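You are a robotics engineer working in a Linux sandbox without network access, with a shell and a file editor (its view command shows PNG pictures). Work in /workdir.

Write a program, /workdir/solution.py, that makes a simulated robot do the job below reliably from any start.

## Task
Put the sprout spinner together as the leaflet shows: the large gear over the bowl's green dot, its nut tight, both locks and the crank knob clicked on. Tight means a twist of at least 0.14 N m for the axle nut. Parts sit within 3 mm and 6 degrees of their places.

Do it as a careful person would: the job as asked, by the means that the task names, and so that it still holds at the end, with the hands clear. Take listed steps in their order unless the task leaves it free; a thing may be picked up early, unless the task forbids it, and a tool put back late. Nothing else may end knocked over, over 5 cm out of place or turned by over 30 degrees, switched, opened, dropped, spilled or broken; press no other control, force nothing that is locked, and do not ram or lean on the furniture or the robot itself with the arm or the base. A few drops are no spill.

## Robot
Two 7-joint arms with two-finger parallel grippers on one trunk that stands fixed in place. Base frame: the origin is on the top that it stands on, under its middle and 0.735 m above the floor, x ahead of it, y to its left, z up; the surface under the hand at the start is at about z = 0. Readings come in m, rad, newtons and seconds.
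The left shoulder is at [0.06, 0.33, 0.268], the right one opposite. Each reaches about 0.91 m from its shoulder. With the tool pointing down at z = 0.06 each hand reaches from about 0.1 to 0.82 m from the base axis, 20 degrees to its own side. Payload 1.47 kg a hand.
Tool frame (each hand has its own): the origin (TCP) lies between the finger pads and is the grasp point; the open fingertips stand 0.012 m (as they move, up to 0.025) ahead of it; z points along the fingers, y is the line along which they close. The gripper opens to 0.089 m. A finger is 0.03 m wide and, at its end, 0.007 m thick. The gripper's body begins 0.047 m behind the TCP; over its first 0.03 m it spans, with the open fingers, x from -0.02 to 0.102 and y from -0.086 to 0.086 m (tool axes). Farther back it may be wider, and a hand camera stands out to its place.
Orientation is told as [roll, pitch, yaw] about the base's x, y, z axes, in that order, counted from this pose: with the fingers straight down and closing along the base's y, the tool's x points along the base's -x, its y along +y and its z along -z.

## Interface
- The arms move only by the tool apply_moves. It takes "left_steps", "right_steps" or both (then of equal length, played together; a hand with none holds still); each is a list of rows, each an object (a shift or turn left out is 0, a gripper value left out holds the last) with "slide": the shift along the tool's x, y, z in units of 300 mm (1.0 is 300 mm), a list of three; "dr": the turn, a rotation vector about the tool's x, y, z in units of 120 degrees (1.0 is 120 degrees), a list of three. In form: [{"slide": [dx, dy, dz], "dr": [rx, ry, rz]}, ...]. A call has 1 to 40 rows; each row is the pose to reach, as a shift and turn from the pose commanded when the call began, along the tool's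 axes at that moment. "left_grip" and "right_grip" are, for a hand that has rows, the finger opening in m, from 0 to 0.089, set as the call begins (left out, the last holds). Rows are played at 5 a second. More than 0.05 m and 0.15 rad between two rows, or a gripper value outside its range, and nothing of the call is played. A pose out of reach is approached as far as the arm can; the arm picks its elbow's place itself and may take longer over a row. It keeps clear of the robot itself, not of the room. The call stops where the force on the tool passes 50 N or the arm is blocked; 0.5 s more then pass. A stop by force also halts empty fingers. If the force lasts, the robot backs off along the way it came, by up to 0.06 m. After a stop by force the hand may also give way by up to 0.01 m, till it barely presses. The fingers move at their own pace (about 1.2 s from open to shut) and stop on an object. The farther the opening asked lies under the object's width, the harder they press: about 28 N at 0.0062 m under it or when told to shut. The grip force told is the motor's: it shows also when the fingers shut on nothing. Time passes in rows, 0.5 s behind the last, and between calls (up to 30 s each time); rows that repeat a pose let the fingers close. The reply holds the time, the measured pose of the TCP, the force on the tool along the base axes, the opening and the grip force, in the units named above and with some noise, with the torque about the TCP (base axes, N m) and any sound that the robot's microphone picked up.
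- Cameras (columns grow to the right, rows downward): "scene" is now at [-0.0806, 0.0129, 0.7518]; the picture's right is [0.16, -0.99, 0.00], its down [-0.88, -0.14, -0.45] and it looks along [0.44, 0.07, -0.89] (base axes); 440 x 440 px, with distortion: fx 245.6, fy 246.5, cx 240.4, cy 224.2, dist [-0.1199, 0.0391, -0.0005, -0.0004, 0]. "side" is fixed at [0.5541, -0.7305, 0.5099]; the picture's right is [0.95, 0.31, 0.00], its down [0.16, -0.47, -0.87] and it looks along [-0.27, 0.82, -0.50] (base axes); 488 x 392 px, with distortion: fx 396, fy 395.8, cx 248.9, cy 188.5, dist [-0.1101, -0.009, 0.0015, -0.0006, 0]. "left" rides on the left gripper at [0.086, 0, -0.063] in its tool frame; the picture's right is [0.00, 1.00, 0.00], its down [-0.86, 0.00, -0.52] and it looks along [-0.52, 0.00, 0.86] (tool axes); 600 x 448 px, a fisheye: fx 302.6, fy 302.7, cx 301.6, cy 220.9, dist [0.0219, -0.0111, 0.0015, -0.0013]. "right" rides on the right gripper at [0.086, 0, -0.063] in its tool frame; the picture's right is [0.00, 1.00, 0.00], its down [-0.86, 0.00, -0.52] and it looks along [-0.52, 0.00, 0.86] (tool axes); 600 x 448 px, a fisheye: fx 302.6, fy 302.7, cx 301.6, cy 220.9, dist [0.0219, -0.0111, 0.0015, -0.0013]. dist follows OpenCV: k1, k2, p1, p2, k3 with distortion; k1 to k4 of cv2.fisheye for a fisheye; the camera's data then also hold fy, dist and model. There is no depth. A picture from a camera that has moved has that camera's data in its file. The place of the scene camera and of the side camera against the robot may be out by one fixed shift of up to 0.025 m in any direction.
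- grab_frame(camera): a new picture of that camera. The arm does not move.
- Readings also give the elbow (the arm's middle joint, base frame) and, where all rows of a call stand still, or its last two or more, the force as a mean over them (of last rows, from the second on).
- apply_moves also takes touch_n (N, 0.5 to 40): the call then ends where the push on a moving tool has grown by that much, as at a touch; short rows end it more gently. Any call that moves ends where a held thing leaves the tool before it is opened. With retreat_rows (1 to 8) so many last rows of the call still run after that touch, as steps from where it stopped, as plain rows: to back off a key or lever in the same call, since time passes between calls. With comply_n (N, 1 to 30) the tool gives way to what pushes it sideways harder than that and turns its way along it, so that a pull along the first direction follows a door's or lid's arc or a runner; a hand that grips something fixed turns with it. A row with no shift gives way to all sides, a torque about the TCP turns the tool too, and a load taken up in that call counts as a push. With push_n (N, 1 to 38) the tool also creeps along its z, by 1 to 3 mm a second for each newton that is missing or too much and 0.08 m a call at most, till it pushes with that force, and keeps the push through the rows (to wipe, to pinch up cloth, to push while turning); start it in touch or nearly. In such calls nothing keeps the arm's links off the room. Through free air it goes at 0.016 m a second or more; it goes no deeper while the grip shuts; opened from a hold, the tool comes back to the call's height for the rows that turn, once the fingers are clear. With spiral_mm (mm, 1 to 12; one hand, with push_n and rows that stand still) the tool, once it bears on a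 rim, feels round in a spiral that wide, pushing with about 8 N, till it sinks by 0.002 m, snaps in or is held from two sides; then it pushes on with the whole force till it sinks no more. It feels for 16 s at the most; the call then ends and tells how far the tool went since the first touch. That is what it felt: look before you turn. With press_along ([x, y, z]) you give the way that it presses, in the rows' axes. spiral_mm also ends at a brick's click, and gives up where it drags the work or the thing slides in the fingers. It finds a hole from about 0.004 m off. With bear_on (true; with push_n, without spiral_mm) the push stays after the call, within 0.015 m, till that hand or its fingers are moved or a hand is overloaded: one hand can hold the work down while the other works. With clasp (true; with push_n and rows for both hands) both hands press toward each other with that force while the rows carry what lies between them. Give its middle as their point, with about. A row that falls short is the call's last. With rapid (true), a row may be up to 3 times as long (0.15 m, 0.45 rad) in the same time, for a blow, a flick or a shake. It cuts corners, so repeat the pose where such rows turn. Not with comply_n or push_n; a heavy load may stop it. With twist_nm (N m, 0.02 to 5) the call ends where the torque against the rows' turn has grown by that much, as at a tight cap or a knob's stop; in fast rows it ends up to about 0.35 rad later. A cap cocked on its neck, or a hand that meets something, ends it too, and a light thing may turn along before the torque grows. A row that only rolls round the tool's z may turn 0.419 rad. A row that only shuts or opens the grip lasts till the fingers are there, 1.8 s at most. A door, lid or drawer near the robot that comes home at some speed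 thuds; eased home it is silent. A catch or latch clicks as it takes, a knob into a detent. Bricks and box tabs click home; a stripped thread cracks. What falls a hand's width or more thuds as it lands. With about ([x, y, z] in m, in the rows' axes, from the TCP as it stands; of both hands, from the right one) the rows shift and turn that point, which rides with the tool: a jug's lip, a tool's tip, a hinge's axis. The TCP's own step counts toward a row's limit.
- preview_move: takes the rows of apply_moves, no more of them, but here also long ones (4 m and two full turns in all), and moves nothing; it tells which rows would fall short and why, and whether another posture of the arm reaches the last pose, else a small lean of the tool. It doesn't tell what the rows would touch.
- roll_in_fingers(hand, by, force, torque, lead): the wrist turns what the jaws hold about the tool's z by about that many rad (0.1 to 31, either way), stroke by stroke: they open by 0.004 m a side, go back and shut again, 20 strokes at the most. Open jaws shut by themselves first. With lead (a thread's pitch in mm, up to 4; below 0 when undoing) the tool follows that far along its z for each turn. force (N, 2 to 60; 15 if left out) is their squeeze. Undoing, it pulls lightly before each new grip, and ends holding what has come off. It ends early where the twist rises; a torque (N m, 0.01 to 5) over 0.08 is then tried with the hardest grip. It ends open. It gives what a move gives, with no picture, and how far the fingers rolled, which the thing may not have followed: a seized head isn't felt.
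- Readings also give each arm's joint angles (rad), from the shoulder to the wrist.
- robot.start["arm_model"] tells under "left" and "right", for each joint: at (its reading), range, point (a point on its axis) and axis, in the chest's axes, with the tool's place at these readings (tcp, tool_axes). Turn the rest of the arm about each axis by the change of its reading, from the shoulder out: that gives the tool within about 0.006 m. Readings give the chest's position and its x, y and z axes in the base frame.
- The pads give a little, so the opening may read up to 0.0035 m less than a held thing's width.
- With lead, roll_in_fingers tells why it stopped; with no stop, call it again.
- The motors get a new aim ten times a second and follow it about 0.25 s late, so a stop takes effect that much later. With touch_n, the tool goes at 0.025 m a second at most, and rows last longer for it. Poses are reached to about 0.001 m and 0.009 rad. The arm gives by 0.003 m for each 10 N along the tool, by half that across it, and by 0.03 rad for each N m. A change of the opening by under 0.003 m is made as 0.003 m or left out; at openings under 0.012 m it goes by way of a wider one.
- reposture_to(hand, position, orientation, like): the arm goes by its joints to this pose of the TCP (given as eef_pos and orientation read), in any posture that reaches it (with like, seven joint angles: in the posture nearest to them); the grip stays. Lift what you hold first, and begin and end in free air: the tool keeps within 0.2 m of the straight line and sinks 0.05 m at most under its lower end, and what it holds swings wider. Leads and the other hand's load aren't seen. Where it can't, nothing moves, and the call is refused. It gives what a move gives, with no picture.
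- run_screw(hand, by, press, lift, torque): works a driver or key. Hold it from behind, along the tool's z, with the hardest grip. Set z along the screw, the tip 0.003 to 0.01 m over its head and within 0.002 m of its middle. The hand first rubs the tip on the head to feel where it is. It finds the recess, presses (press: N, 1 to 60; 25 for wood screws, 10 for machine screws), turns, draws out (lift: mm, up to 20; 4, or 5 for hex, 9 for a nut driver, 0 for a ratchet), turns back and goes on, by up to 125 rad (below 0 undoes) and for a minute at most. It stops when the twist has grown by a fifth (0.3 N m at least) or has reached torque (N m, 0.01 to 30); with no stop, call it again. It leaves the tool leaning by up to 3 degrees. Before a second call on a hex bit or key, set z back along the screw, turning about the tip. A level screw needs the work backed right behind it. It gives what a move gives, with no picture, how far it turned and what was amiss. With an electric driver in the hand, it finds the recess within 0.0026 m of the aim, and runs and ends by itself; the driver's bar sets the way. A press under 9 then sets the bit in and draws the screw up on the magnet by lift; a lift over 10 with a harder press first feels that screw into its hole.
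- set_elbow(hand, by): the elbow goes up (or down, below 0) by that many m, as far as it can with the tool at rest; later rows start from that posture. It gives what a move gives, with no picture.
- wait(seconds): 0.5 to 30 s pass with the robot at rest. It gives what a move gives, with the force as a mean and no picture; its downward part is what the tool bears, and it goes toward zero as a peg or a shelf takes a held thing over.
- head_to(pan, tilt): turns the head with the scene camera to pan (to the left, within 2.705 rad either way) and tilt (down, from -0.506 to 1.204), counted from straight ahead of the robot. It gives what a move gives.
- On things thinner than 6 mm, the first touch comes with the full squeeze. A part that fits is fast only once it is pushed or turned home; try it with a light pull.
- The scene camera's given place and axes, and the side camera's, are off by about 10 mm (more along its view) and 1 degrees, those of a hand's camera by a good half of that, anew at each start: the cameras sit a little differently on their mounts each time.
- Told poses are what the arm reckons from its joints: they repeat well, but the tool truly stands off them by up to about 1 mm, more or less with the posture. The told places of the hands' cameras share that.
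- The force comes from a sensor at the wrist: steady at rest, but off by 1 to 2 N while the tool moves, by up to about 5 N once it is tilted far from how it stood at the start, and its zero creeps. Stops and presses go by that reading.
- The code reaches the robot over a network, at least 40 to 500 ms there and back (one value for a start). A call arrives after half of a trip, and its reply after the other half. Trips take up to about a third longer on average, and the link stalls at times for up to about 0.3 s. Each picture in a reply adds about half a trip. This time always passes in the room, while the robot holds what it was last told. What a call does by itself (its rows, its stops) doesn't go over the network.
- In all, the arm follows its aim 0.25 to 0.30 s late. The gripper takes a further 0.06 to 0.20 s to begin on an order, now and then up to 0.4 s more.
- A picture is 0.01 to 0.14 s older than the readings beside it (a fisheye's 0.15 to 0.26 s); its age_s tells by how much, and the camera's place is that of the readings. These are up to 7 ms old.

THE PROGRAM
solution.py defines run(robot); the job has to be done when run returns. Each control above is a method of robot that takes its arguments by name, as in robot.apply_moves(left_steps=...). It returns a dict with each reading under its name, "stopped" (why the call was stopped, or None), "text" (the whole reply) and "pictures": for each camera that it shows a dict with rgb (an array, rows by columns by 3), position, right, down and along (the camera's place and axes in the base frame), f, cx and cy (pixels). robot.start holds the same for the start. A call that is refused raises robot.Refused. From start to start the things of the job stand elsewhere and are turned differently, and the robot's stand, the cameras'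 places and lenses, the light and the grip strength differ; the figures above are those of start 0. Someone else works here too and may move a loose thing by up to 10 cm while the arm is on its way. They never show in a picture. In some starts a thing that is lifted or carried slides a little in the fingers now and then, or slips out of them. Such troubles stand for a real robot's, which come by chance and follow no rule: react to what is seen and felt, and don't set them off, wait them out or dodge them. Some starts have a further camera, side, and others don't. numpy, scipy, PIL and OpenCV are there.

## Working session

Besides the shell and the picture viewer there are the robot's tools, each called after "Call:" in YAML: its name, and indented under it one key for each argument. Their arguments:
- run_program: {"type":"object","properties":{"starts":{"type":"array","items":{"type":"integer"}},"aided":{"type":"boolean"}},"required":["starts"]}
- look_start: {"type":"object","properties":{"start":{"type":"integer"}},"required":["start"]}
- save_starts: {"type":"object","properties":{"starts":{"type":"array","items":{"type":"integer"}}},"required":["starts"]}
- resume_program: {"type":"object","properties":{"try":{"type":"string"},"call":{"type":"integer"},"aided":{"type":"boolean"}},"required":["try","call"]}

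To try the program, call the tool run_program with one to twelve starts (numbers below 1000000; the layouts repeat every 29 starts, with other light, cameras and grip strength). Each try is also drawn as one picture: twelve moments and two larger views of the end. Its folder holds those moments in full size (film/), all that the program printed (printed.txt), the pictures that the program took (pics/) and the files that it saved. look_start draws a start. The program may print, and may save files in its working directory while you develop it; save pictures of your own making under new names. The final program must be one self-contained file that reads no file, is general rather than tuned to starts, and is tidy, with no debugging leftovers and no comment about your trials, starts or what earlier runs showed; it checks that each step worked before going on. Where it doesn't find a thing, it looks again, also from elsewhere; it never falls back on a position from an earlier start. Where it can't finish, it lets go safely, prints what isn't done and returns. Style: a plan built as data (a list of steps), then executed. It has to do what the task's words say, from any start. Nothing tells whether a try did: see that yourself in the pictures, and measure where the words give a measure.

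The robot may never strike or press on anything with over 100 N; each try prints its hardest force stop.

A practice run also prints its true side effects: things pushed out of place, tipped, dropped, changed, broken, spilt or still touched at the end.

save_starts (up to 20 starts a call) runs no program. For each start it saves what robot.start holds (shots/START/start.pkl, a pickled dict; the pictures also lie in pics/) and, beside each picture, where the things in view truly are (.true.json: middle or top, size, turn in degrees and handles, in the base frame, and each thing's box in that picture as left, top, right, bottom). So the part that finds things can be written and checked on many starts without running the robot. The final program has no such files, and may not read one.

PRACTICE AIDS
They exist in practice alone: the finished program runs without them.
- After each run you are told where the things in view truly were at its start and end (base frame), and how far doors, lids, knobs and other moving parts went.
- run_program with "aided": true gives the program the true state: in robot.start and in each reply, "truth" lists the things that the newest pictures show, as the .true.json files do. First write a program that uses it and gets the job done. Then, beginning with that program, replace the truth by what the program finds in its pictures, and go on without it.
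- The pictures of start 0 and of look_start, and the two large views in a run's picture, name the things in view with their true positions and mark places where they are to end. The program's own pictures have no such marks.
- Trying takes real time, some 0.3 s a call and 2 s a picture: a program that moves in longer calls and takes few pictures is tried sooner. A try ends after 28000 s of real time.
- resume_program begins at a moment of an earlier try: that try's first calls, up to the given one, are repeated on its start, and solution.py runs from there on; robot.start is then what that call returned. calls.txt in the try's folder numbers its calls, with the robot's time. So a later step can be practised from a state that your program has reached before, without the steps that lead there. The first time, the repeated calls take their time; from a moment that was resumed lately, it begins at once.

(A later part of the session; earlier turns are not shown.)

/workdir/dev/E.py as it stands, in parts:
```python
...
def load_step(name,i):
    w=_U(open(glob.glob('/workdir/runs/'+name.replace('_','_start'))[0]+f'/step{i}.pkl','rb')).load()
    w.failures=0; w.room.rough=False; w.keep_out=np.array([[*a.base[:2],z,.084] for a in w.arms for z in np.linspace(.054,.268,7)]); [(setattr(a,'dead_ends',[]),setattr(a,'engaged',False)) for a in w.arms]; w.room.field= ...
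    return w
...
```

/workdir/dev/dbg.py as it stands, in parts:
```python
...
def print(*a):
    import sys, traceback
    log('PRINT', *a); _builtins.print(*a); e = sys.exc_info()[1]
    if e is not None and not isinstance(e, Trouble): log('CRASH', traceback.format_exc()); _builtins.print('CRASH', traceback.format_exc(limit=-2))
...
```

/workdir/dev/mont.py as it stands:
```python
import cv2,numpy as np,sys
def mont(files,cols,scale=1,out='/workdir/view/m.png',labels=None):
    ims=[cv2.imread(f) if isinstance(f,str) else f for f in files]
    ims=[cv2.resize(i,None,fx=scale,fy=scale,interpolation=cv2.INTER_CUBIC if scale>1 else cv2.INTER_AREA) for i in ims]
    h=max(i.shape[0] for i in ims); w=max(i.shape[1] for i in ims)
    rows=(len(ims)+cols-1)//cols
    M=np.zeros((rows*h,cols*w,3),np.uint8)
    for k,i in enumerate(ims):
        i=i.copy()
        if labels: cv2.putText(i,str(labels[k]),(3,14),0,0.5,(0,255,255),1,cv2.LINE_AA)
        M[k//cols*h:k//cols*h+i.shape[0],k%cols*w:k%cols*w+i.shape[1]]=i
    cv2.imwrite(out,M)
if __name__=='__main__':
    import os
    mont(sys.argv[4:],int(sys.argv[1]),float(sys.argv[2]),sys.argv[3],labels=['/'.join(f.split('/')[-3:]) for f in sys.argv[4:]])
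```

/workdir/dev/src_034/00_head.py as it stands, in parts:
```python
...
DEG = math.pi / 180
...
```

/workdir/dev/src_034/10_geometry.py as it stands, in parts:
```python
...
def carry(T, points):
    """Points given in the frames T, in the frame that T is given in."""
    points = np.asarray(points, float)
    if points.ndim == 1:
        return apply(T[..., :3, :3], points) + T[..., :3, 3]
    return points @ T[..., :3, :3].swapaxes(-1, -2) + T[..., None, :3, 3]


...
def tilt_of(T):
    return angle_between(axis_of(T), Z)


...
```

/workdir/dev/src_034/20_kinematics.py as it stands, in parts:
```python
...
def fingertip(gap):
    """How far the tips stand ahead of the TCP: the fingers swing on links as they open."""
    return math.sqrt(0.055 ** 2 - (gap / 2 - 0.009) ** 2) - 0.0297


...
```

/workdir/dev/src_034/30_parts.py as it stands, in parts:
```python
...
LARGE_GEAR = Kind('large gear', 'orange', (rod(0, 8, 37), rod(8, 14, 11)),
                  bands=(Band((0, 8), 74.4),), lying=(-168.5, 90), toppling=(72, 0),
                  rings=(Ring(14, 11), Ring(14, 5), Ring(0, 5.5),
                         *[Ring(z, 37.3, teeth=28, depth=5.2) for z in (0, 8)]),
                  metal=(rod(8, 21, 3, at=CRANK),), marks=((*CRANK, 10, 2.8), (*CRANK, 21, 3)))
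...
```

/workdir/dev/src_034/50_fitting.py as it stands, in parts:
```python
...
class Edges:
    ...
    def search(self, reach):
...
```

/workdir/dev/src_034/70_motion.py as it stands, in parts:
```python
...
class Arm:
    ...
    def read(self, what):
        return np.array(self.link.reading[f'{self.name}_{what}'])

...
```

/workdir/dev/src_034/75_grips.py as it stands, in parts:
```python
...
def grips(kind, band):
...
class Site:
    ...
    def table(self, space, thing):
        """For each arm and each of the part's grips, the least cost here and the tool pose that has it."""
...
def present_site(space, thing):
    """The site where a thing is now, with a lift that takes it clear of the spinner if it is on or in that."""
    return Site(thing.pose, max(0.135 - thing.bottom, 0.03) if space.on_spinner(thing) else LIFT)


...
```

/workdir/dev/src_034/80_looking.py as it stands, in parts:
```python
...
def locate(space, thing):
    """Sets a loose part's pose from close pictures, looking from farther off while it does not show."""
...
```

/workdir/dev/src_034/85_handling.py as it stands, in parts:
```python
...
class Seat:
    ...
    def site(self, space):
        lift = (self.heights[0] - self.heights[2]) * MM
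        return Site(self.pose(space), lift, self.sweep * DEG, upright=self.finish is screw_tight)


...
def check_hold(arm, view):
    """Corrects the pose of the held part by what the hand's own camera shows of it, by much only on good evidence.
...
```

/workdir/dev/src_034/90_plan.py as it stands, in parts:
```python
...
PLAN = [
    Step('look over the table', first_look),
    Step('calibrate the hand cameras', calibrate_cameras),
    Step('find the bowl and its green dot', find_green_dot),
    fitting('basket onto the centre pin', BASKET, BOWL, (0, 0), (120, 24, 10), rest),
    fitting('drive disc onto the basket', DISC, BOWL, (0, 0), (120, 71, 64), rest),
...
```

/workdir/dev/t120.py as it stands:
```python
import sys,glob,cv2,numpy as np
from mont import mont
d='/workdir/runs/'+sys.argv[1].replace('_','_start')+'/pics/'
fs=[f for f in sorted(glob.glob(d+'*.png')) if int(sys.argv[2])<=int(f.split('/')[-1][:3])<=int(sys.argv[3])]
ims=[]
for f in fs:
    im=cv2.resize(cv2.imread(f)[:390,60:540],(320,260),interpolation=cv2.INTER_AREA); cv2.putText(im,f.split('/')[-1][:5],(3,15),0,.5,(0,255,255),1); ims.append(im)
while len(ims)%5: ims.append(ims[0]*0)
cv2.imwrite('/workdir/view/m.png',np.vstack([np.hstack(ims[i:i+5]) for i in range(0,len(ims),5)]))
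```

View /workdir/view/m.png

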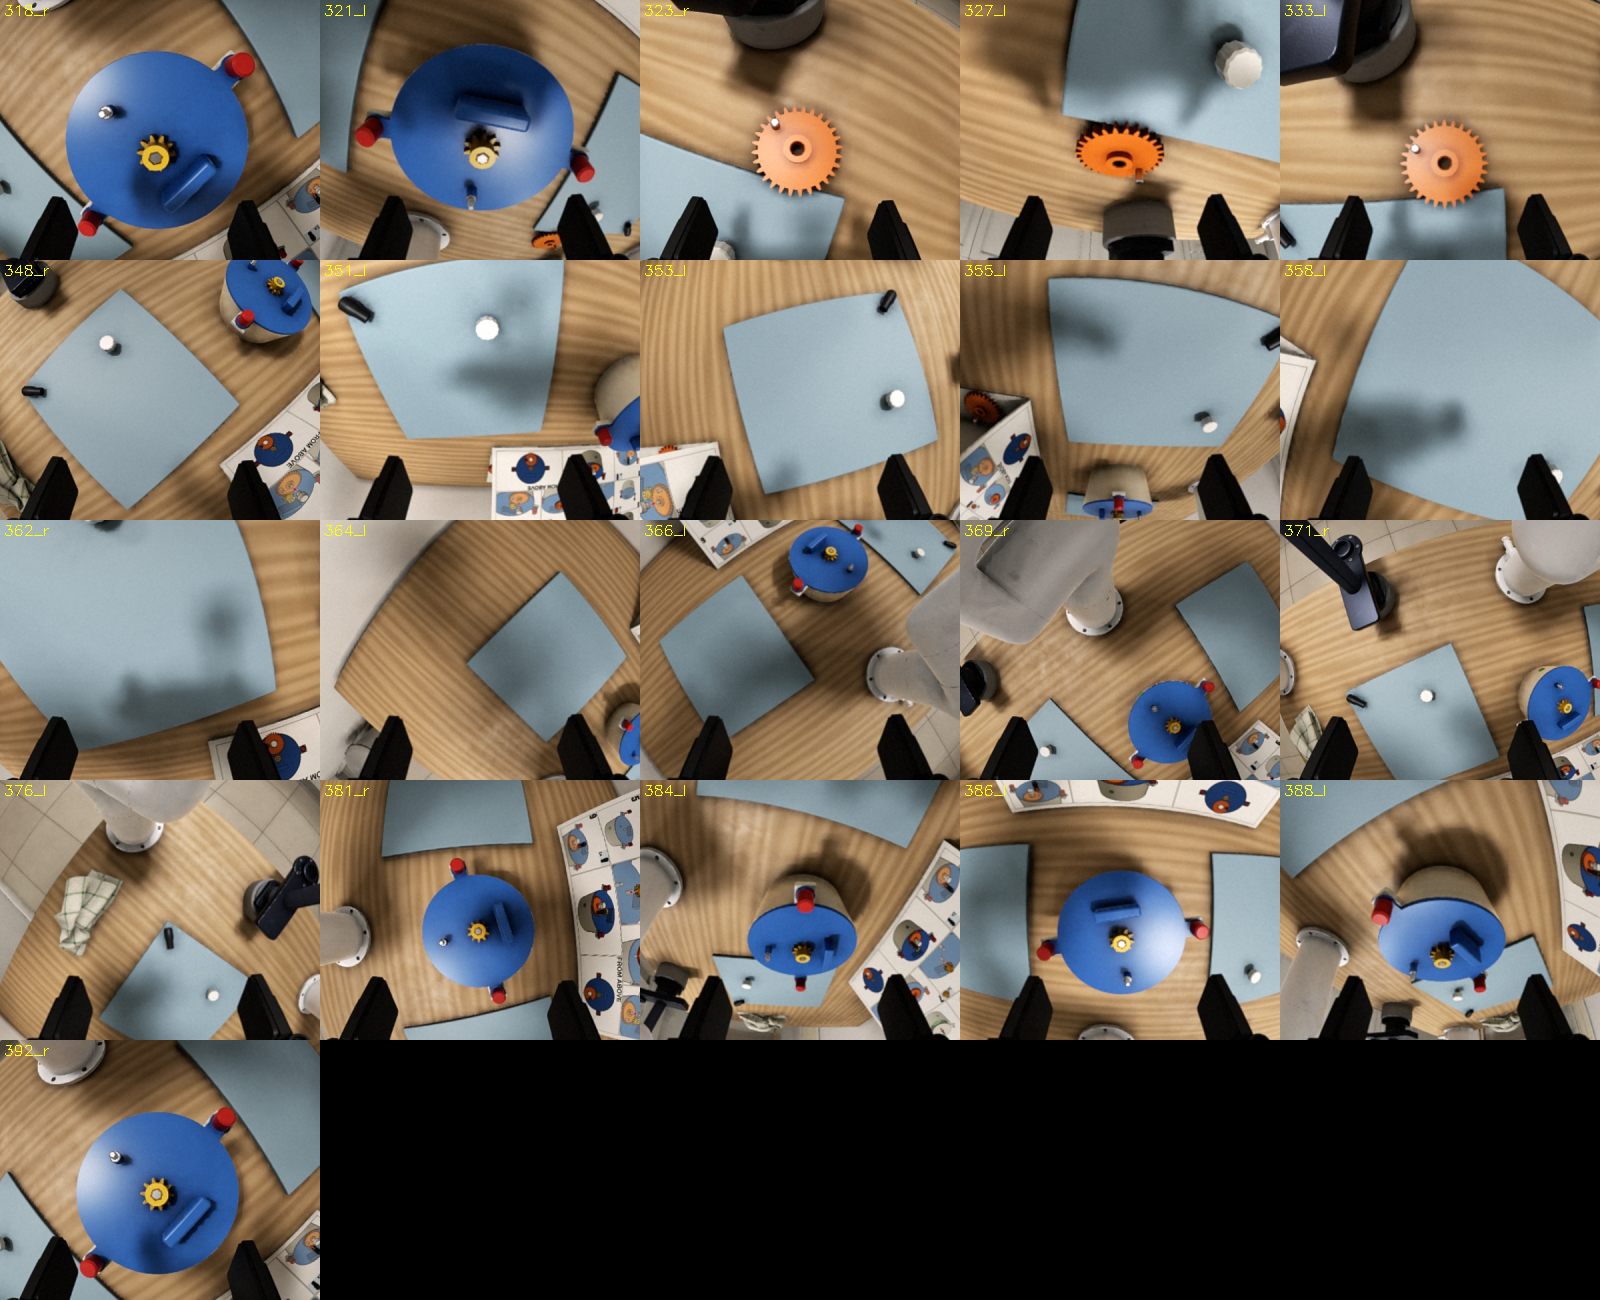

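```bash
cd /workdir/dev; cat > t140.py <<'E'
import re,glob,collections
import numpy as np
N=collections.Counter(); DR=collections.Counter(); SL=collections.defaultdict(list)
for f in sorted(glob.glob('/workdir/runs/02[3-9]_*/log.txt')+glob.glob('/workdir/runs/03[1-3]_*/log.txt')):
    t=open(f).read(); nm=f.split('/')[-2].replace('start','')
    for m in re.finditer(r'< next_move (?:cpu \S+ )?(.*?)\n> pick_up (\S+(?: gear| disc)?) (.*?)(?=< next_move|=== STEP|\Z)',t,re.S):
        g,k,b=m[1],m[2],m[3]
        if '< pick_up' not in b: continue
        N[k]+=1; drop='slipped' in b
        DR[k]+=drop
        ch=re.search(r'< check_hold.*?change \[(.*?)\]',b); c=[float(x) for x in ch[1].split(',')] if ch else None
        if drop or (c and (abs(c[2])>1.8 or abs(c[0])>2.5)): SL[k].append(f"{nm} {g[:26]} {'DROP' if drop else ''} {c if c and not drop else ''}")
for k in N:
    print(k,N[k],'drops',DR[k]); [print('    ',s) for s in SL[k]]
E
python t140.py | cut -c1-120
```

```text
basket 94 drops 2
     023_10 right a7 u-1 d4.5 t8 SEAT  [-0.5, -0.6, -3.3, 1.0, -0.7, 0.0]
     023_23 right a-30 u11 d5.0 t20 SE  [-1.3, 1.0, -5.8, 3.6, 4.6, 0.0]
     024_13 left a15 u-4 d3.5 t11 SEAT DROP 
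     028_125 left a7 u-1 d4.5 t7 SEAT  [0.4, -0.7, -2.5, 0.8, 0.2, 0.0]
     031_157 left a15 u-4 d3.5 t15 SEAT DROP 
drive disc 93 drops 5
     023_10 left a7 u0 d11.5 t1 SEAT  [-0.4, 0.4, -4.4, -0.0, -0.4, 0.0]
     023_22 left a0 u-0 d11.5 t0 SEAT  [-0.5, 0.0, -2.7, -0.2, 0.8, 0.0]
     024_9 left a7 u0 d11.5 t8 SEAT  [0.1, 0.1, -4.7, 0.1, 0.4, -0.0]
     026_33 right a-30 u0 d11.5 t31 SE  [-1.3, 0.1, -19.6, 0.1, 0.5, 0.0]
     027_28 left a8 u-0 d11.5 t2 SEAT DROP 
     027_28 left a7 u0 d11.5 t0 SEAT DROP 
     027_56 left a-0 u-0 d11.5 t0 SEAT  [0.1, 0.3, -4.4, 0.1, 0.1, 0.0]
     027_70 left a-7 u-0 d11.5 t8 SEAT DROP 
     028_125 left a8 u-0 d11.5 t8 SEAT  [-0.2, 0.4, -3.6, 0.1, -0.3, -0.0]
     029_132 left a-15 u0 d11.5 t15 SEA  [-0.3, -0.4, -5.5, -0.2, 0.3, 0.0]
     029_139 right a-0 u0 d11.5 t0 SEAT DROP 
     031_150 right a-38 u-0 d8.5 t37 SE  [-0.9, -0.9, -2.0, -0.5, 0.9, -0.0]
     031_157 left a-7 u-0 d11.5 t7 SEAT DROP 
     031_157 left a-7 u-0 d11.5 t8 SEAT  [-0.9, -0.2, -5.4, -0.3, 0.7, 0.0]
lid 95 drops 3
     023_10 right a-0 u0 d11.0 t0 SEAT  [1.2, -0.0, -4.5, -0.0, 1.6, 0.0]
     023_2 right a0 u-0 d11.0 t0 SEAT  [0.7, -0.1, 2.2, -0.0, -0.9, -0.0]
     023_22 right a0 u0 d11.0 t0 SEAT  [0.6, -0.2, -7.2, -0.1, -0.0, 0.0]
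     023_23 right a-0 u0 d11.0 t0 SEAT  [0.2, -0.0, -3.4, 0.0, 0.8, 0.0]
     024_14 right a-0 u-0 d11.0 t0 SEA  [-0.3, -0.0, -5.8, -0.0, 1.1, 0.0]
     026_33 right a-0 u-0 d11.0 t0 SEA  [0.2, -0.1, -2.8, -0.1, -0.5, 0.0]
     027_28 right a0 u-0 d11.0 t0 SEAT DROP 
     027_47 right a-0 u0 d11.0 t0 SEAT  [0.3, -0.0, -6.0, -0.0, 1.3, 0.0]
     027_56 right a-0 u0 d11.0 t0 SEAT  [-0.5, -0.0, -5.2, -0.0, 0.1, 0.0]
     027_6 right a0 u0 d11.0 t0 SEAT  [0.4, -0.1, -5.3, -0.1, -0.2, 0.0]
     028_120 right a0 u-0 d11.0 t0 SEAT  [0.7, -0.0, -6.4, 0.0, -0.0, -0.0]
     028_126 right a0 u0 d11.0 t0 SEAT  [0.3, -0.1, -5.3, -0.0, -5.4, -0.0]
     029_137 right a0 u-0 d11.0 t0 SEAT  [0.2, -0.0, -5.1, -0.0, -1.6, 0.0]
     031_152 right a0 u-0 d11.0 t0 SEAT  [-0.8, -0.1, -5.7, -0.0, -1.4, -0.0]
     032_150 right a-0 u0 d11.0 t0 SEAT DROP 
     032_150 left a30 u-0 d4.0 t30 SEAT  [0.2, -0.2, -3.0, -0.1, 2.1, 0.0]
     032_157 left a-0 u0 d11.0 t0 SEAT DROP 
lock 200 drops 3
     023_2 right a0 u-0 d7.0 t3 SEAT DROP 
     023_22 left a120 u-6 d1.5 t20 REL DROP 
     024_22 left a120 u-6 d1.5 t20 REL  [0.1, 0.0, 2.0, -0.0, 0.0, -0.0]
     027_51 left a90 u-8 d5.5 t0 SEAT  [0.5, -0.0, 4.2, 0.0, -0.0, -0.0]
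     027_70 left a-90 u11 d4.0 t5 RELA  [0.4, -0.0, 4.1, 0.0, 0.0, -0.0]
     028_121 left a-30 u10 d4.5 t30 SEA  [0.0, -0.0, -1.9, -0.0, -0.0, -0.0]
     031_157 left a-90 u8 d4.0 t5 RELAY DROP 
small gear 89 drops 0
     024_18 left a15 u5 d4.5 t15 SEAT  [0.1, -0.0, -3.8, 0.0, 0.0, -0.6]
     027_48 left a0 u5 d4.0 t0 SEAT  [0.1, -0.0, -3.8, 0.0, 0.0, 0.2]
large gear 118 drops 12
     023_10 right a30 u-13 d1.5 t20 SE DROP 
     023_5 right a-38 u13 d1.0 t29 SE DROP 
     024_23 right a-38 u13 d1.0 t28 RE DROP 
     024_5 right a37 u-13 d1.0 t29 SE DROP 
     024_5 left a-15 u12 d1.5 t15 SEA  [-0.4, -1.8, 6.1, -14.1, 3.1, 0.5]
     026_21 right a-30 u13 d1.5 t25 SE DROP 
     026_21 right a22 u-12 d1.0 t23 SE DROP 
     026_36 right a15 u-12 d1.5 t10 SE  [0.1, -0.1, -2.0, 1.1, 0.5, 0.6]
     027_54 left a30 u-13 d1.5 t21 SEA  [0.2, 0.1, -2.2, 0.5, -0.0, 0.2]
     027_6 right a-23 u12 d1.0 t22 SE  [0.6, -0.8, -2.1, 4.5, 3.6, -0.2]
     028_122 right a-23 u12 d1.0 t22 SE DROP 
     028_125 left a45 u-13 d1.0 t33 SEA DROP 
     028_126 right a30 u-13 d1.5 t21 SE DROP 
     029_130 right a-15 u12 d1.5 t7 SEA DROP 
     031_152 left a135 u11 d3.5 t34 REL  [0.4, 0.2, 2.5, 0.7, -1.4, 0.2]
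     031_157 left a52 u-14 d2.0 t52 SEA  [-0.5, -2.3, -4.9, -2.0, 0.5, -0.4]
     031_161 left a-0 u0 d1.0 t0 SEAT DROP 
     032_149 right a-38 u13 d1.0 t30 SE DROP 
     032_149 right a-30 u13 d1.5 t60 SE  [-0.0, -0.0, -2.8, 3.3, 2.6, 0.0]
     032_150 right a45 u-13 d1.0 t45 SE  [-3.0, -0.1, -2.5, 0.0, 1.4, 0.9]
nut 117 drops 1
     024_13 right a-30 u-0 d7.0 t30 RE  [0.4, 0.3, -2.6, 0.0, -0.0, -0.0]
     027_48 left a-0 u-0 d11.5 t0 SEAT  [0.0, -0.3, -2.6, -0.0, -0.0, 0.0]
     028_125 right a-30 u0 d7.0 t30 REL  [0.1, -0.2, -4.8, -0.0, -0.0, -0.0]
     032_150 right a-0 u0 d11.5 t1 SEAT DROP 
knob 97 drops 4
     023_10 right a-90 u0 d5.0 t0 SEAT  [-3.9, 0.1, -1.0, 0.0, 1.0, -0.0]
     023_23 right a-105 u3 d3.5 t15 RE  [-1.6, -0.0, -5.6, 0.0, 0.4, -0.0]
     024_14 right a-45 u-9 d3.0 t45 SE DROP 
     024_2 left a-45 u-9 d3.0 t45 SEA  [0.9, -0.0, 2.6, -0.0, 0.0, 0.0]
     024_6 right a105 u-7 d2.5 t25 RE DROP 
     026_25 left a60 u9 d4.0 t30 SEAT  [0.3, -0.0, 2.0, 0.0, -0.0, 0.0]
     026_29 right a75 u3 d3.5 t15 SEAT  [0.4, 0.0, 4.1, -0.0, 0.0, 0.0]
     028_122 right a90 u-0 d5.0 t0 RELA  [0.1, 0.0, 2.9, -0.0, 0.0, 0.0]
     029_130 right a-30 u-11 d2.0 t61 S DROP 
     029_130 right a60 u9 d4.0 t30 SEAT DROP 
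     029_133 right a-120 u9 d4.0 t16 RE  [0.2, 0.0, -2.7, 0.0, 0.0, 0.0]
```

View /workdir/runs/034_start171/film.png

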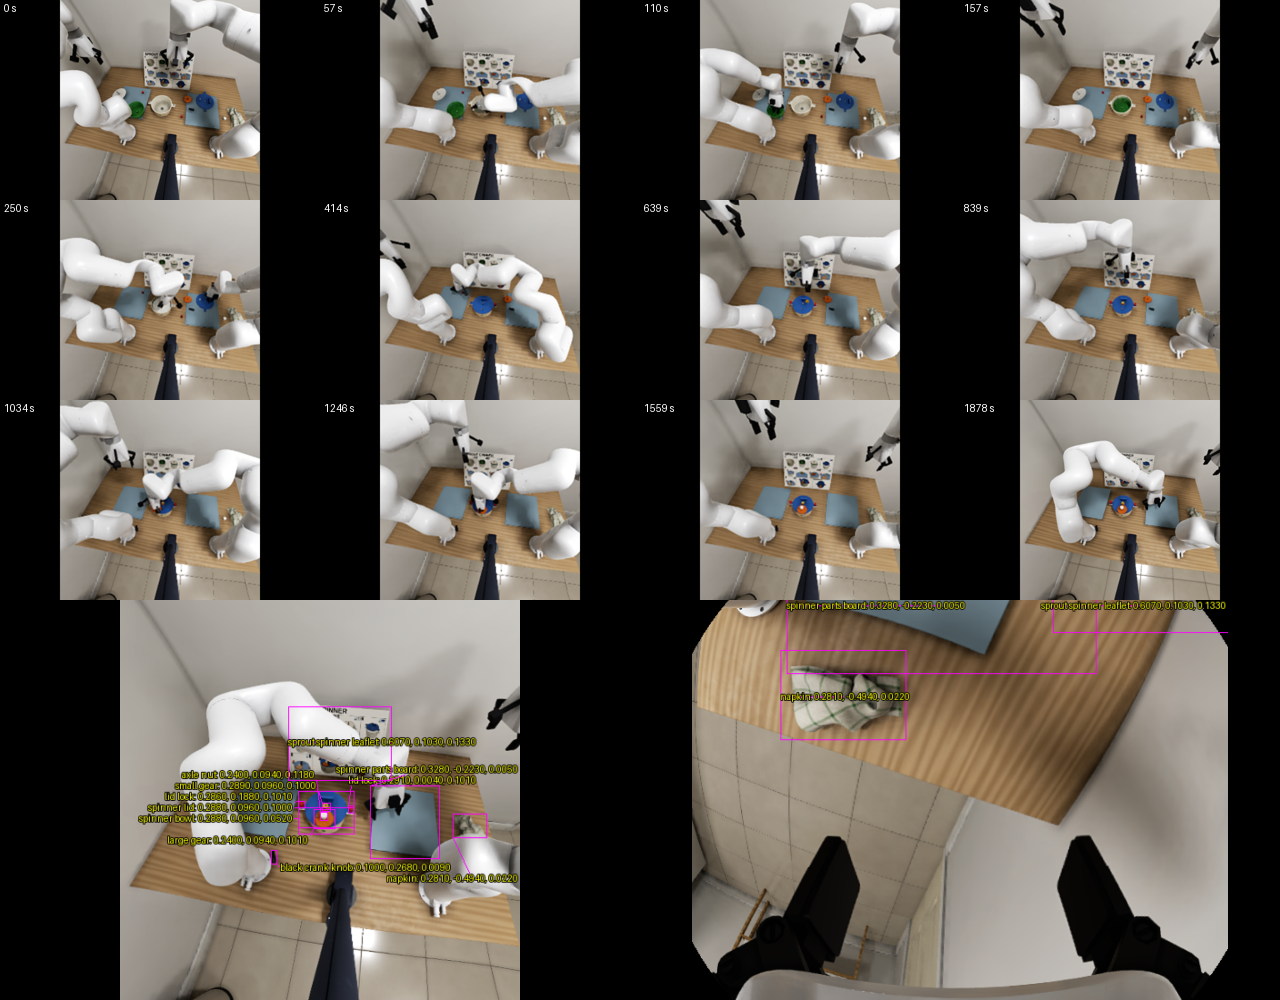

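```bash
cd /workdir/dev; ls ../runs/034_start171/pics/*.png | sed 's/.*pics.//; s/.png//; s/_.*//' | tr '\n' ' ' | tail -c 900; echo; python t120.py 034_171 270 520
```

```text
000 000 000 000 004 007 010 013 015 019 022 024 027 029 033 035 038 040 043 046 048 055 060 065 072 085 108 112 116 119 124 136 150 152 155 157 160 174 178 180 185 198 203 208 212 214 219 222 233 247 253 260 269 283 285 289 303 307 311 314 316 318 321 324 326 329 333 336 339 345 355 364 366 375 387 397 403 406 416 427 429 437 445 450 464 466 468 470 472 476 479 494 498 502 516 518 521 523 525 529 533 537 547 561 564 568 573 576 585 595 599 603 614 628 633 636 638 640 642 644 648 650 652 654 657 660 663 668 671 675 679 683 686 688 690 693 696 701 705 708 710 715 718 720 725 729 732 736 740 745 747 749 751 754 756 759 762 766 770 773 777 780 782 784 787 789 791 794 796 798 800 802 804 806 808 810 813 815 818 822 826 831 837 841 845 849 851 853 855 858 860 862 864 867 869 872 874 877 879 882 886 888 890 892 897 900 904 908 912 916 
```

View /workdir/view/m.png

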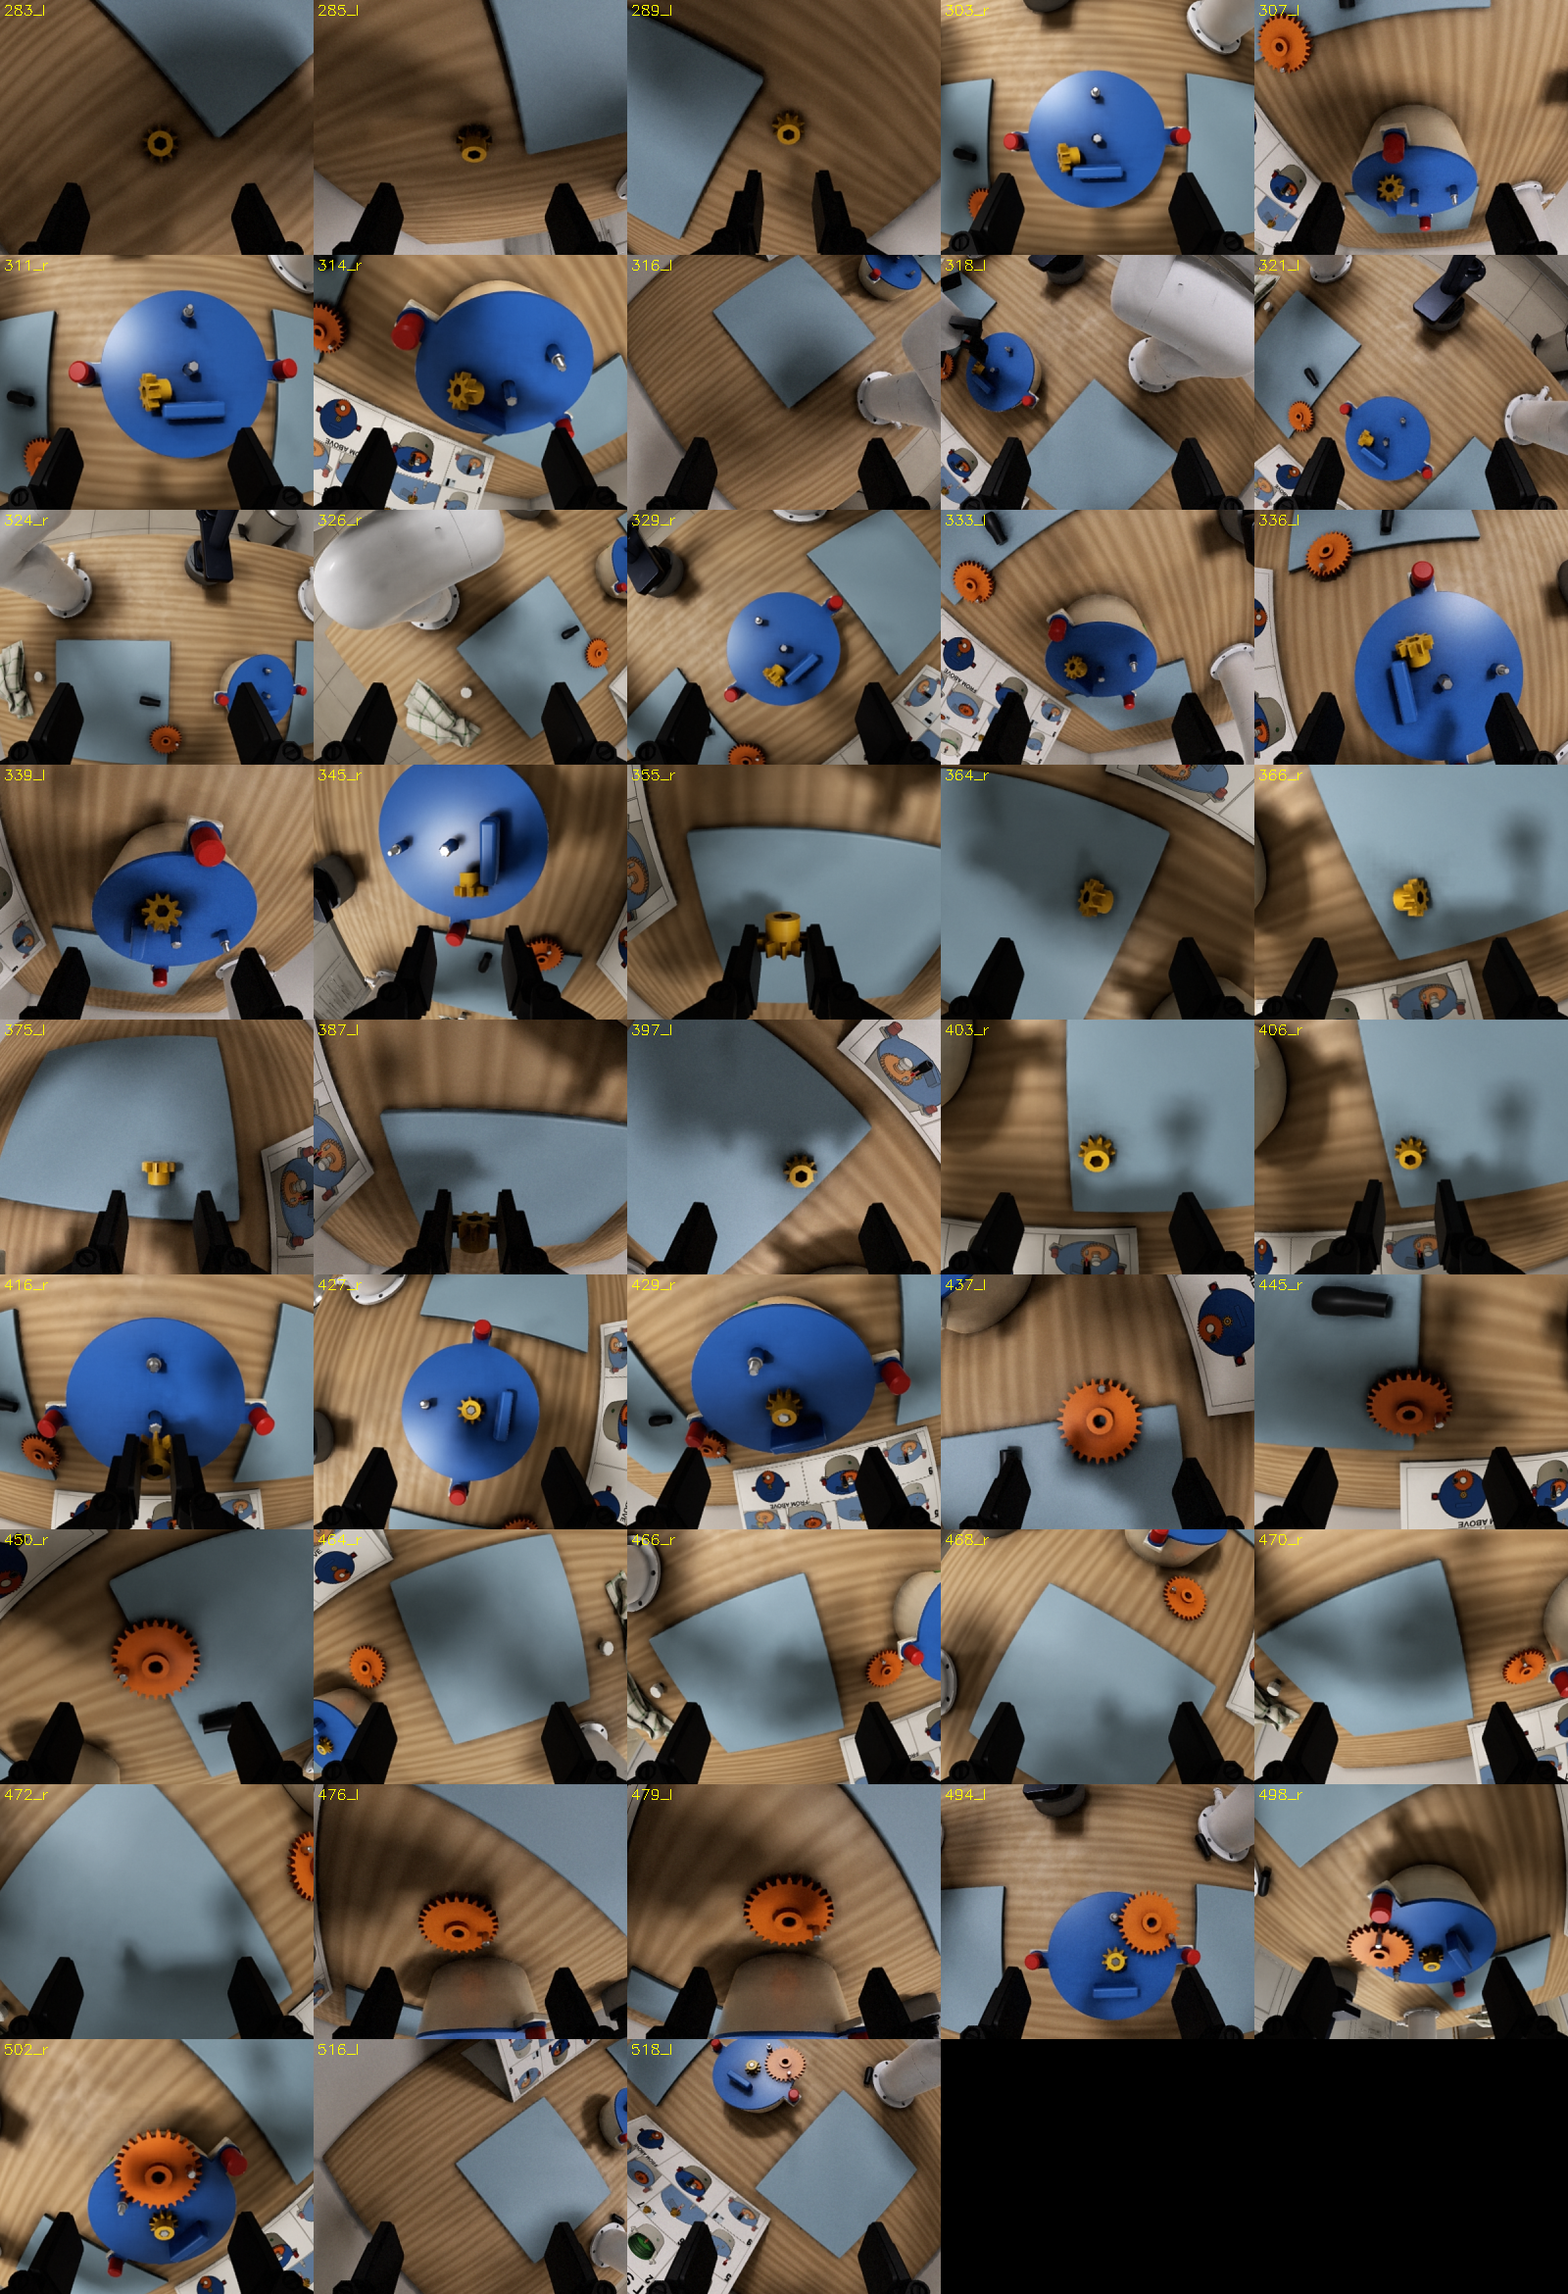

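```bash
cd /workdir/dev; cat > t141.py <<'E'
import re,glob,collections
N=collections.Counter(); DR=collections.Counter(); S=collections.Counter()
for f in sorted(glob.glob('/workdir/runs/02[2-9]_*/log.txt')+glob.glob('/workdir/runs/03[1-3]_*/log.txt')):
    t=open(f).read()
    for m in re.finditer(r'< next_move (?:cpu \S+ )?(.*?)\n> pick_up (large gear) (.*?)(?=< next_move|=== STEP|\Z)',t,re.S):
        g,k,b=m[1],m[2],m[3]
        if '< pick_up' not in b: continue
        a=abs(int(re.search(r' a(-?\d+)',g)[1])); a=int(round(a/7.5)*7.5); d=re.search(r' d(\S+)',g)[1]
        N[a,d]+=1; DR[a,d]+='slipped' in b
print([(k,N[k],DR[k]) for k in sorted(N)])
E
python t141.py; cat > t142.py <<'E'
from E import *
def lean(G): return int(round(math.atan2(-(G[:3,2]@np.cross(G[:3,1],Z)),-G[2,2])/DEG))
k=LARGE_GEAR; b=k.bands[0]; G,HC=grips(k,b); L=np.array([lean(g) for g in G]); print(b.shut,b.ajar,fingertip(b.shut),fingertip(b.ajar))
for g,h,l in zip(G,HC,L):
    if 0<=l<60:
        c=carry(g,np.array([[s*.015,0,fingertip(b.shut)] for s in (-1,1)])); print(l,'corners',(c[:,[0,2]]*1000).round(1).tolist(),'hold %.2f'%h)
seat=[s for s in PLAN if s.text.startswith('large gear')][0].arguments[0]
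for nm in ['028_%d'%n for n in range(116,128)]+['029_%d'%n for n in range(128,140)]:
    w=load_step(nm,9); t=[t for t in w.loose if t.kind is k][0]; log=open(glob.glob('/workdir/runs/'+nm.replace('_','_start'))[0]+'/log.txt').read()
    m=_re.search(r'< locate.*? large gear mid\[(.*?)\] tilt (\S+)',log) if 0 else None
    here=present_site(w,t).table(w,t)[0]; there=seat.site(w).table(w,t)[0]
    out=[]
    for l in (0,7,15,22,30,37):
        s=abs(abs(L)-l)<2; out.append(f'{l}:{(here+there+HC)[:,s].min():.1f}({here[:,s].min():.1f},{there[:,s].min():.1f})')
    print(nm,(t.middle*1000).round(),'tilt %.0f'%(tilt_of(t.pose)/DEG),' '.join(out))
E
python t142.py
```

```text
[((0, '1.0'), 3, 1), ((0, '2.0'), 4, 0), ((7, '1.0'), 1, 0), ((7, '4.5'), 46, 8), ((15, '1.5'), 3, 0), ((15, '3.5'), 31, 1), ((15, 'rive'), 1, 0), ((22, '1.0'), 4, 1), ((30, '1.5'), 3, 0), ((30, '5.0'), 11, 1), ((37, '0.5'), 1, 0), ((37, '1.0'), 2, 0), ((45, '1.0'), 3, 0), ((52, '2.0'), 2, 0), ((135, '3.5'), 3, 0), ((135, '5.0'), 1, 0), ((135, '5.5'), 1, 0), ((172, '4.5'), 1, 0), ((180, '5.0'), 1, 0)]
0.07440000000000001 0.0864 0.017520334602795857 0.013373890003109772
0 corners [[10.0, -5.0], [-20.0, -5.0]] hold 1.00
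0 corners [[15.0, 3.0], [-15.0, 3.0]] hold 2.76
0 corners [[15.0, 2.0], [-15.0, 2.0]] hold 1.99
0 corners [[15.0, -5.0], [-15.0, -5.0]] hold 0.87
0 corners [[20.0, -5.0], [-10.0, -5.0]] hold 1.00
7 corners [[2.8, 2.6], [-26.9, 6.5]] hold 3.40
7 corners [[5.8, 1.7], [-24.0, 5.6]] hold 2.55
7 corners [[13.7, -6.9], [-16.0, -3.0]] hold 0.87
15 corners [[2.8, 2.7], [-26.2, 10.5]] hold 3.82
15 corners [[2.5, 1.8], [-26.5, 9.5]] hold 2.85
15 corners [[12.2, -8.6], [-16.8, -0.8]] hold 0.87
23 corners [[1.7, 2.8], [-26.1, 14.3]] hold 4.11
23 corners [[2.4, 1.9], [-25.3, 13.4]] hold 3.20
23 corners [[10.4, -10.1], [-17.3, 1.4]] hold 0.87
30 corners [[0.4, 2.6], [-25.6, 17.6]] hold 4.39
30 corners [[1.0, 1.7], [-25.0, 16.7]] hold 3.01
30 corners [[8.7, -10.9], [-17.2, 4.1]] hold 0.87
38 corners [[0.5, 3.0], [-23.3, 21.3]] hold 4.48
38 corners [[1.0, 2.0], [-22.8, 20.3]] hold 3.47
38 corners [[6.7, -11.9], [-17.1, 6.4]] hold 0.87
45 corners [[0.4, 2.9], [-20.9, 24.2]] hold 4.74
45 corners [[0.7, 1.9], [-20.5, 23.1]] hold 3.66
45 corners [[4.9, -12.3], [-16.3, 8.9]] hold 0.87
52 corners [[0.2, 2.9], [-18.1, 26.7]] hold 5.22
52 corners [[-1.0, 2.0], [-19.2, 25.8]] hold 3.50
52 corners [[3.2, -12.5], [-15.1, 11.3]] hold 0.87
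028_116 [ 198. -144.   17.] tilt 0 0:3.2(0.4,0.0) 7:3.8(0.3,0.1) 15:4.2(0.3,0.2) 22:4.6(0.4,0.3) 30:4.8(0.5,0.4) 37:5.2(0.5,0.5)
028_117 [ 235. -296.   17.] tilt 0 0:inf(inf,0.0) 7:inf(inf,0.1) 15:5.5(1.6,0.2) 22:5.5(1.1,0.3) 30:5.3(0.7,0.4) 37:5.8(1.1,0.5)
028_118 [ 162. -154.   13.] tilt 9 0:inf(inf,0.0) 7:inf(inf,0.1) 15:5.2(1.7,0.2) 22:4.5(0.7,0.3) 30:4.2(0.3,0.4) 37:4.8(0.5,0.5)
028_119 [ 204. -405.   16.] tilt 15 0:inf(inf,0.3) 7:inf(inf,0.1) 15:inf(inf,0.2) 22:7.7(3.7,0.3) 30:6.8(2.5,0.4) 37:6.3(1.9,0.5)
028_120 [ 144. -463.   13.] tilt 9 0:inf(inf,0.6) 7:inf(inf,0.3) 15:inf(inf,0.2) 22:6.0(2.0,0.3) 30:5.5(0.9,0.4) 37:5.5(0.8,0.6)
028_121 [ 161. -434.   14.] tilt 180 0:inf(inf,0.6) 7:inf(inf,0.2) 15:inf(inf,0.2) 22:inf(inf,0.3) 30:inf(inf,0.4) 37:inf(inf,0.6)
028_122 [ 241. -229.   17.] tilt 0 0:4.9(2.2,0.0) 7:5.3(1.9,0.1) 15:4.7(0.7,0.2) 22:4.6(0.3,0.3) 30:4.8(0.5,0.4) 37:5.2(0.5,0.5)
028_123 [ 155. -562.   13.] tilt 11 0:5.0(2.1,0.0) 7:3.8(0.8,0.1) 15:3.8(0.2,0.2) 22:4.0(0.2,0.3) 30:5.3(1.1,0.4) 37:6.2(1.9,0.5)
028_124 [ 113. -469.   13.] tilt 9 0:inf(inf,0.8) 7:inf(inf,0.3) 15:inf(inf,0.2) 22:7.9(3.5,0.3) 30:6.9(2.6,0.5) 37:7.0(2.1,0.6)
028_125 [ 178. -398.   16.] tilt 12 0:inf(inf,1.0) 7:inf(inf,0.7) 15:inf(inf,0.2) 22:inf(inf,0.3) 30:inf(2.5,0.4) 37:inf(1.4,0.6)
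028_126 [ 159. -481.   13.] tilt 10 0:inf(inf,0.0) 7:inf(inf,0.1) 15:inf(inf,0.2) 22:5.9(2.1,0.3) 30:4.9(1.1,0.4) 37:5.0(0.5,0.5)
028_127 [ 142. -108.    9.] tilt 169 0:inf(inf,0.0) 7:inf(inf,0.1) 15:inf(inf,0.2) 22:inf(inf,0.3) 30:inf(inf,0.4) 37:inf(inf,0.5)
029_128 [447. 154.   7.] tilt 0 0:inf(inf,inf) 7:6.0(1.2,1.9) 15:5.3(0.8,0.7) 22:5.0(0.9,0.6) 30:5.1(0.6,0.6) 37:5.9(0.7,0.7)
029_129 [ 325. -579.   13.] tilt 9 0:inf(inf,0.0) 7:inf(inf,0.1) 15:4.3(0.8,0.2) 22:4.4(0.4,0.3) 30:4.6(0.4,0.4) 37:5.6(1.0,0.5)
029_130 [ 131. -574.   13.] tilt 8 0:4.9(1.2,0.0) 7:4.3(0.8,0.1) 15:3.8(0.3,0.2) 22:4.0(0.2,0.3) 30:4.1(0.3,0.4) 37:4.6(0.4,0.5)
029_131 [ 165. -434.   16.] tilt 11 0:inf(inf,0.0) 7:inf(inf,0.1) 15:inf(inf,0.2) 22:inf(inf,0.3) 30:7.6(2.1,0.4) 37:6.3(1.1,0.5)
029_132 [ 130. -205.   16.] tilt 12 0:inf(inf,0.0) 7:inf(inf,0.1) 15:inf(inf,0.2) 22:inf(inf,0.3) 30:6.5(2.6,0.4) 37:6.2(1.7,0.5)
029_133 [ 244. -521.   17.] tilt 0 0:3.8(0.6,0.0) 7:3.9(0.4,0.1) 15:4.2(0.3,0.2) 22:4.6(0.3,0.3) 30:4.9(0.5,0.4) 37:5.3(0.6,0.5)
029_134 [ 202. -303.   17.] tilt 0 0:inf(inf,0.0) 7:inf(inf,0.1) 15:inf(inf,0.2) 22:5.9(1.5,0.3) 30:5.4(0.8,0.4) 37:5.3(0.6,0.5)
029_135 [127.  72.   9.] tilt 169 0:inf(inf,1.1) 7:inf(inf,0.5) 15:inf(inf,0.2) 22:inf(inf,0.3) 30:inf(inf,0.4) 37:inf(inf,0.8)
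029_136 [ 203. -509.   17.] tilt 0 0:4.8(1.9,0.0) 7:4.6(1.1,0.1) 15:4.3(0.4,0.2) 22:4.7(0.3,0.3) 30:5.1(0.5,0.4) 37:6.1(0.9,0.5)
029_137 [ 172. -441.   19.] tilt 169 0:inf(inf,0.0) 7:inf(inf,0.1) 15:inf(inf,0.2) 22:inf(inf,0.3) 30:inf(inf,0.4) 37:inf(inf,0.5)
029_138 [ 256. -575.   17.] tilt 0 0:3.7(0.0,0.3) 7:4.0(0.3,0.1) 15:4.2(0.3,0.2) 22:4.6(0.4,0.3) 30:4.9(0.6,0.4) 37:5.3(0.6,0.6)
029_139 [ 169. -394.   16.] tilt 12 0:inf(inf,0.0) 7:inf(inf,0.1) 15:inf(inf,0.2) 22:inf(inf,0.3) 30:inf(inf,0.4) 37:8.1(2.1,0.5)
```

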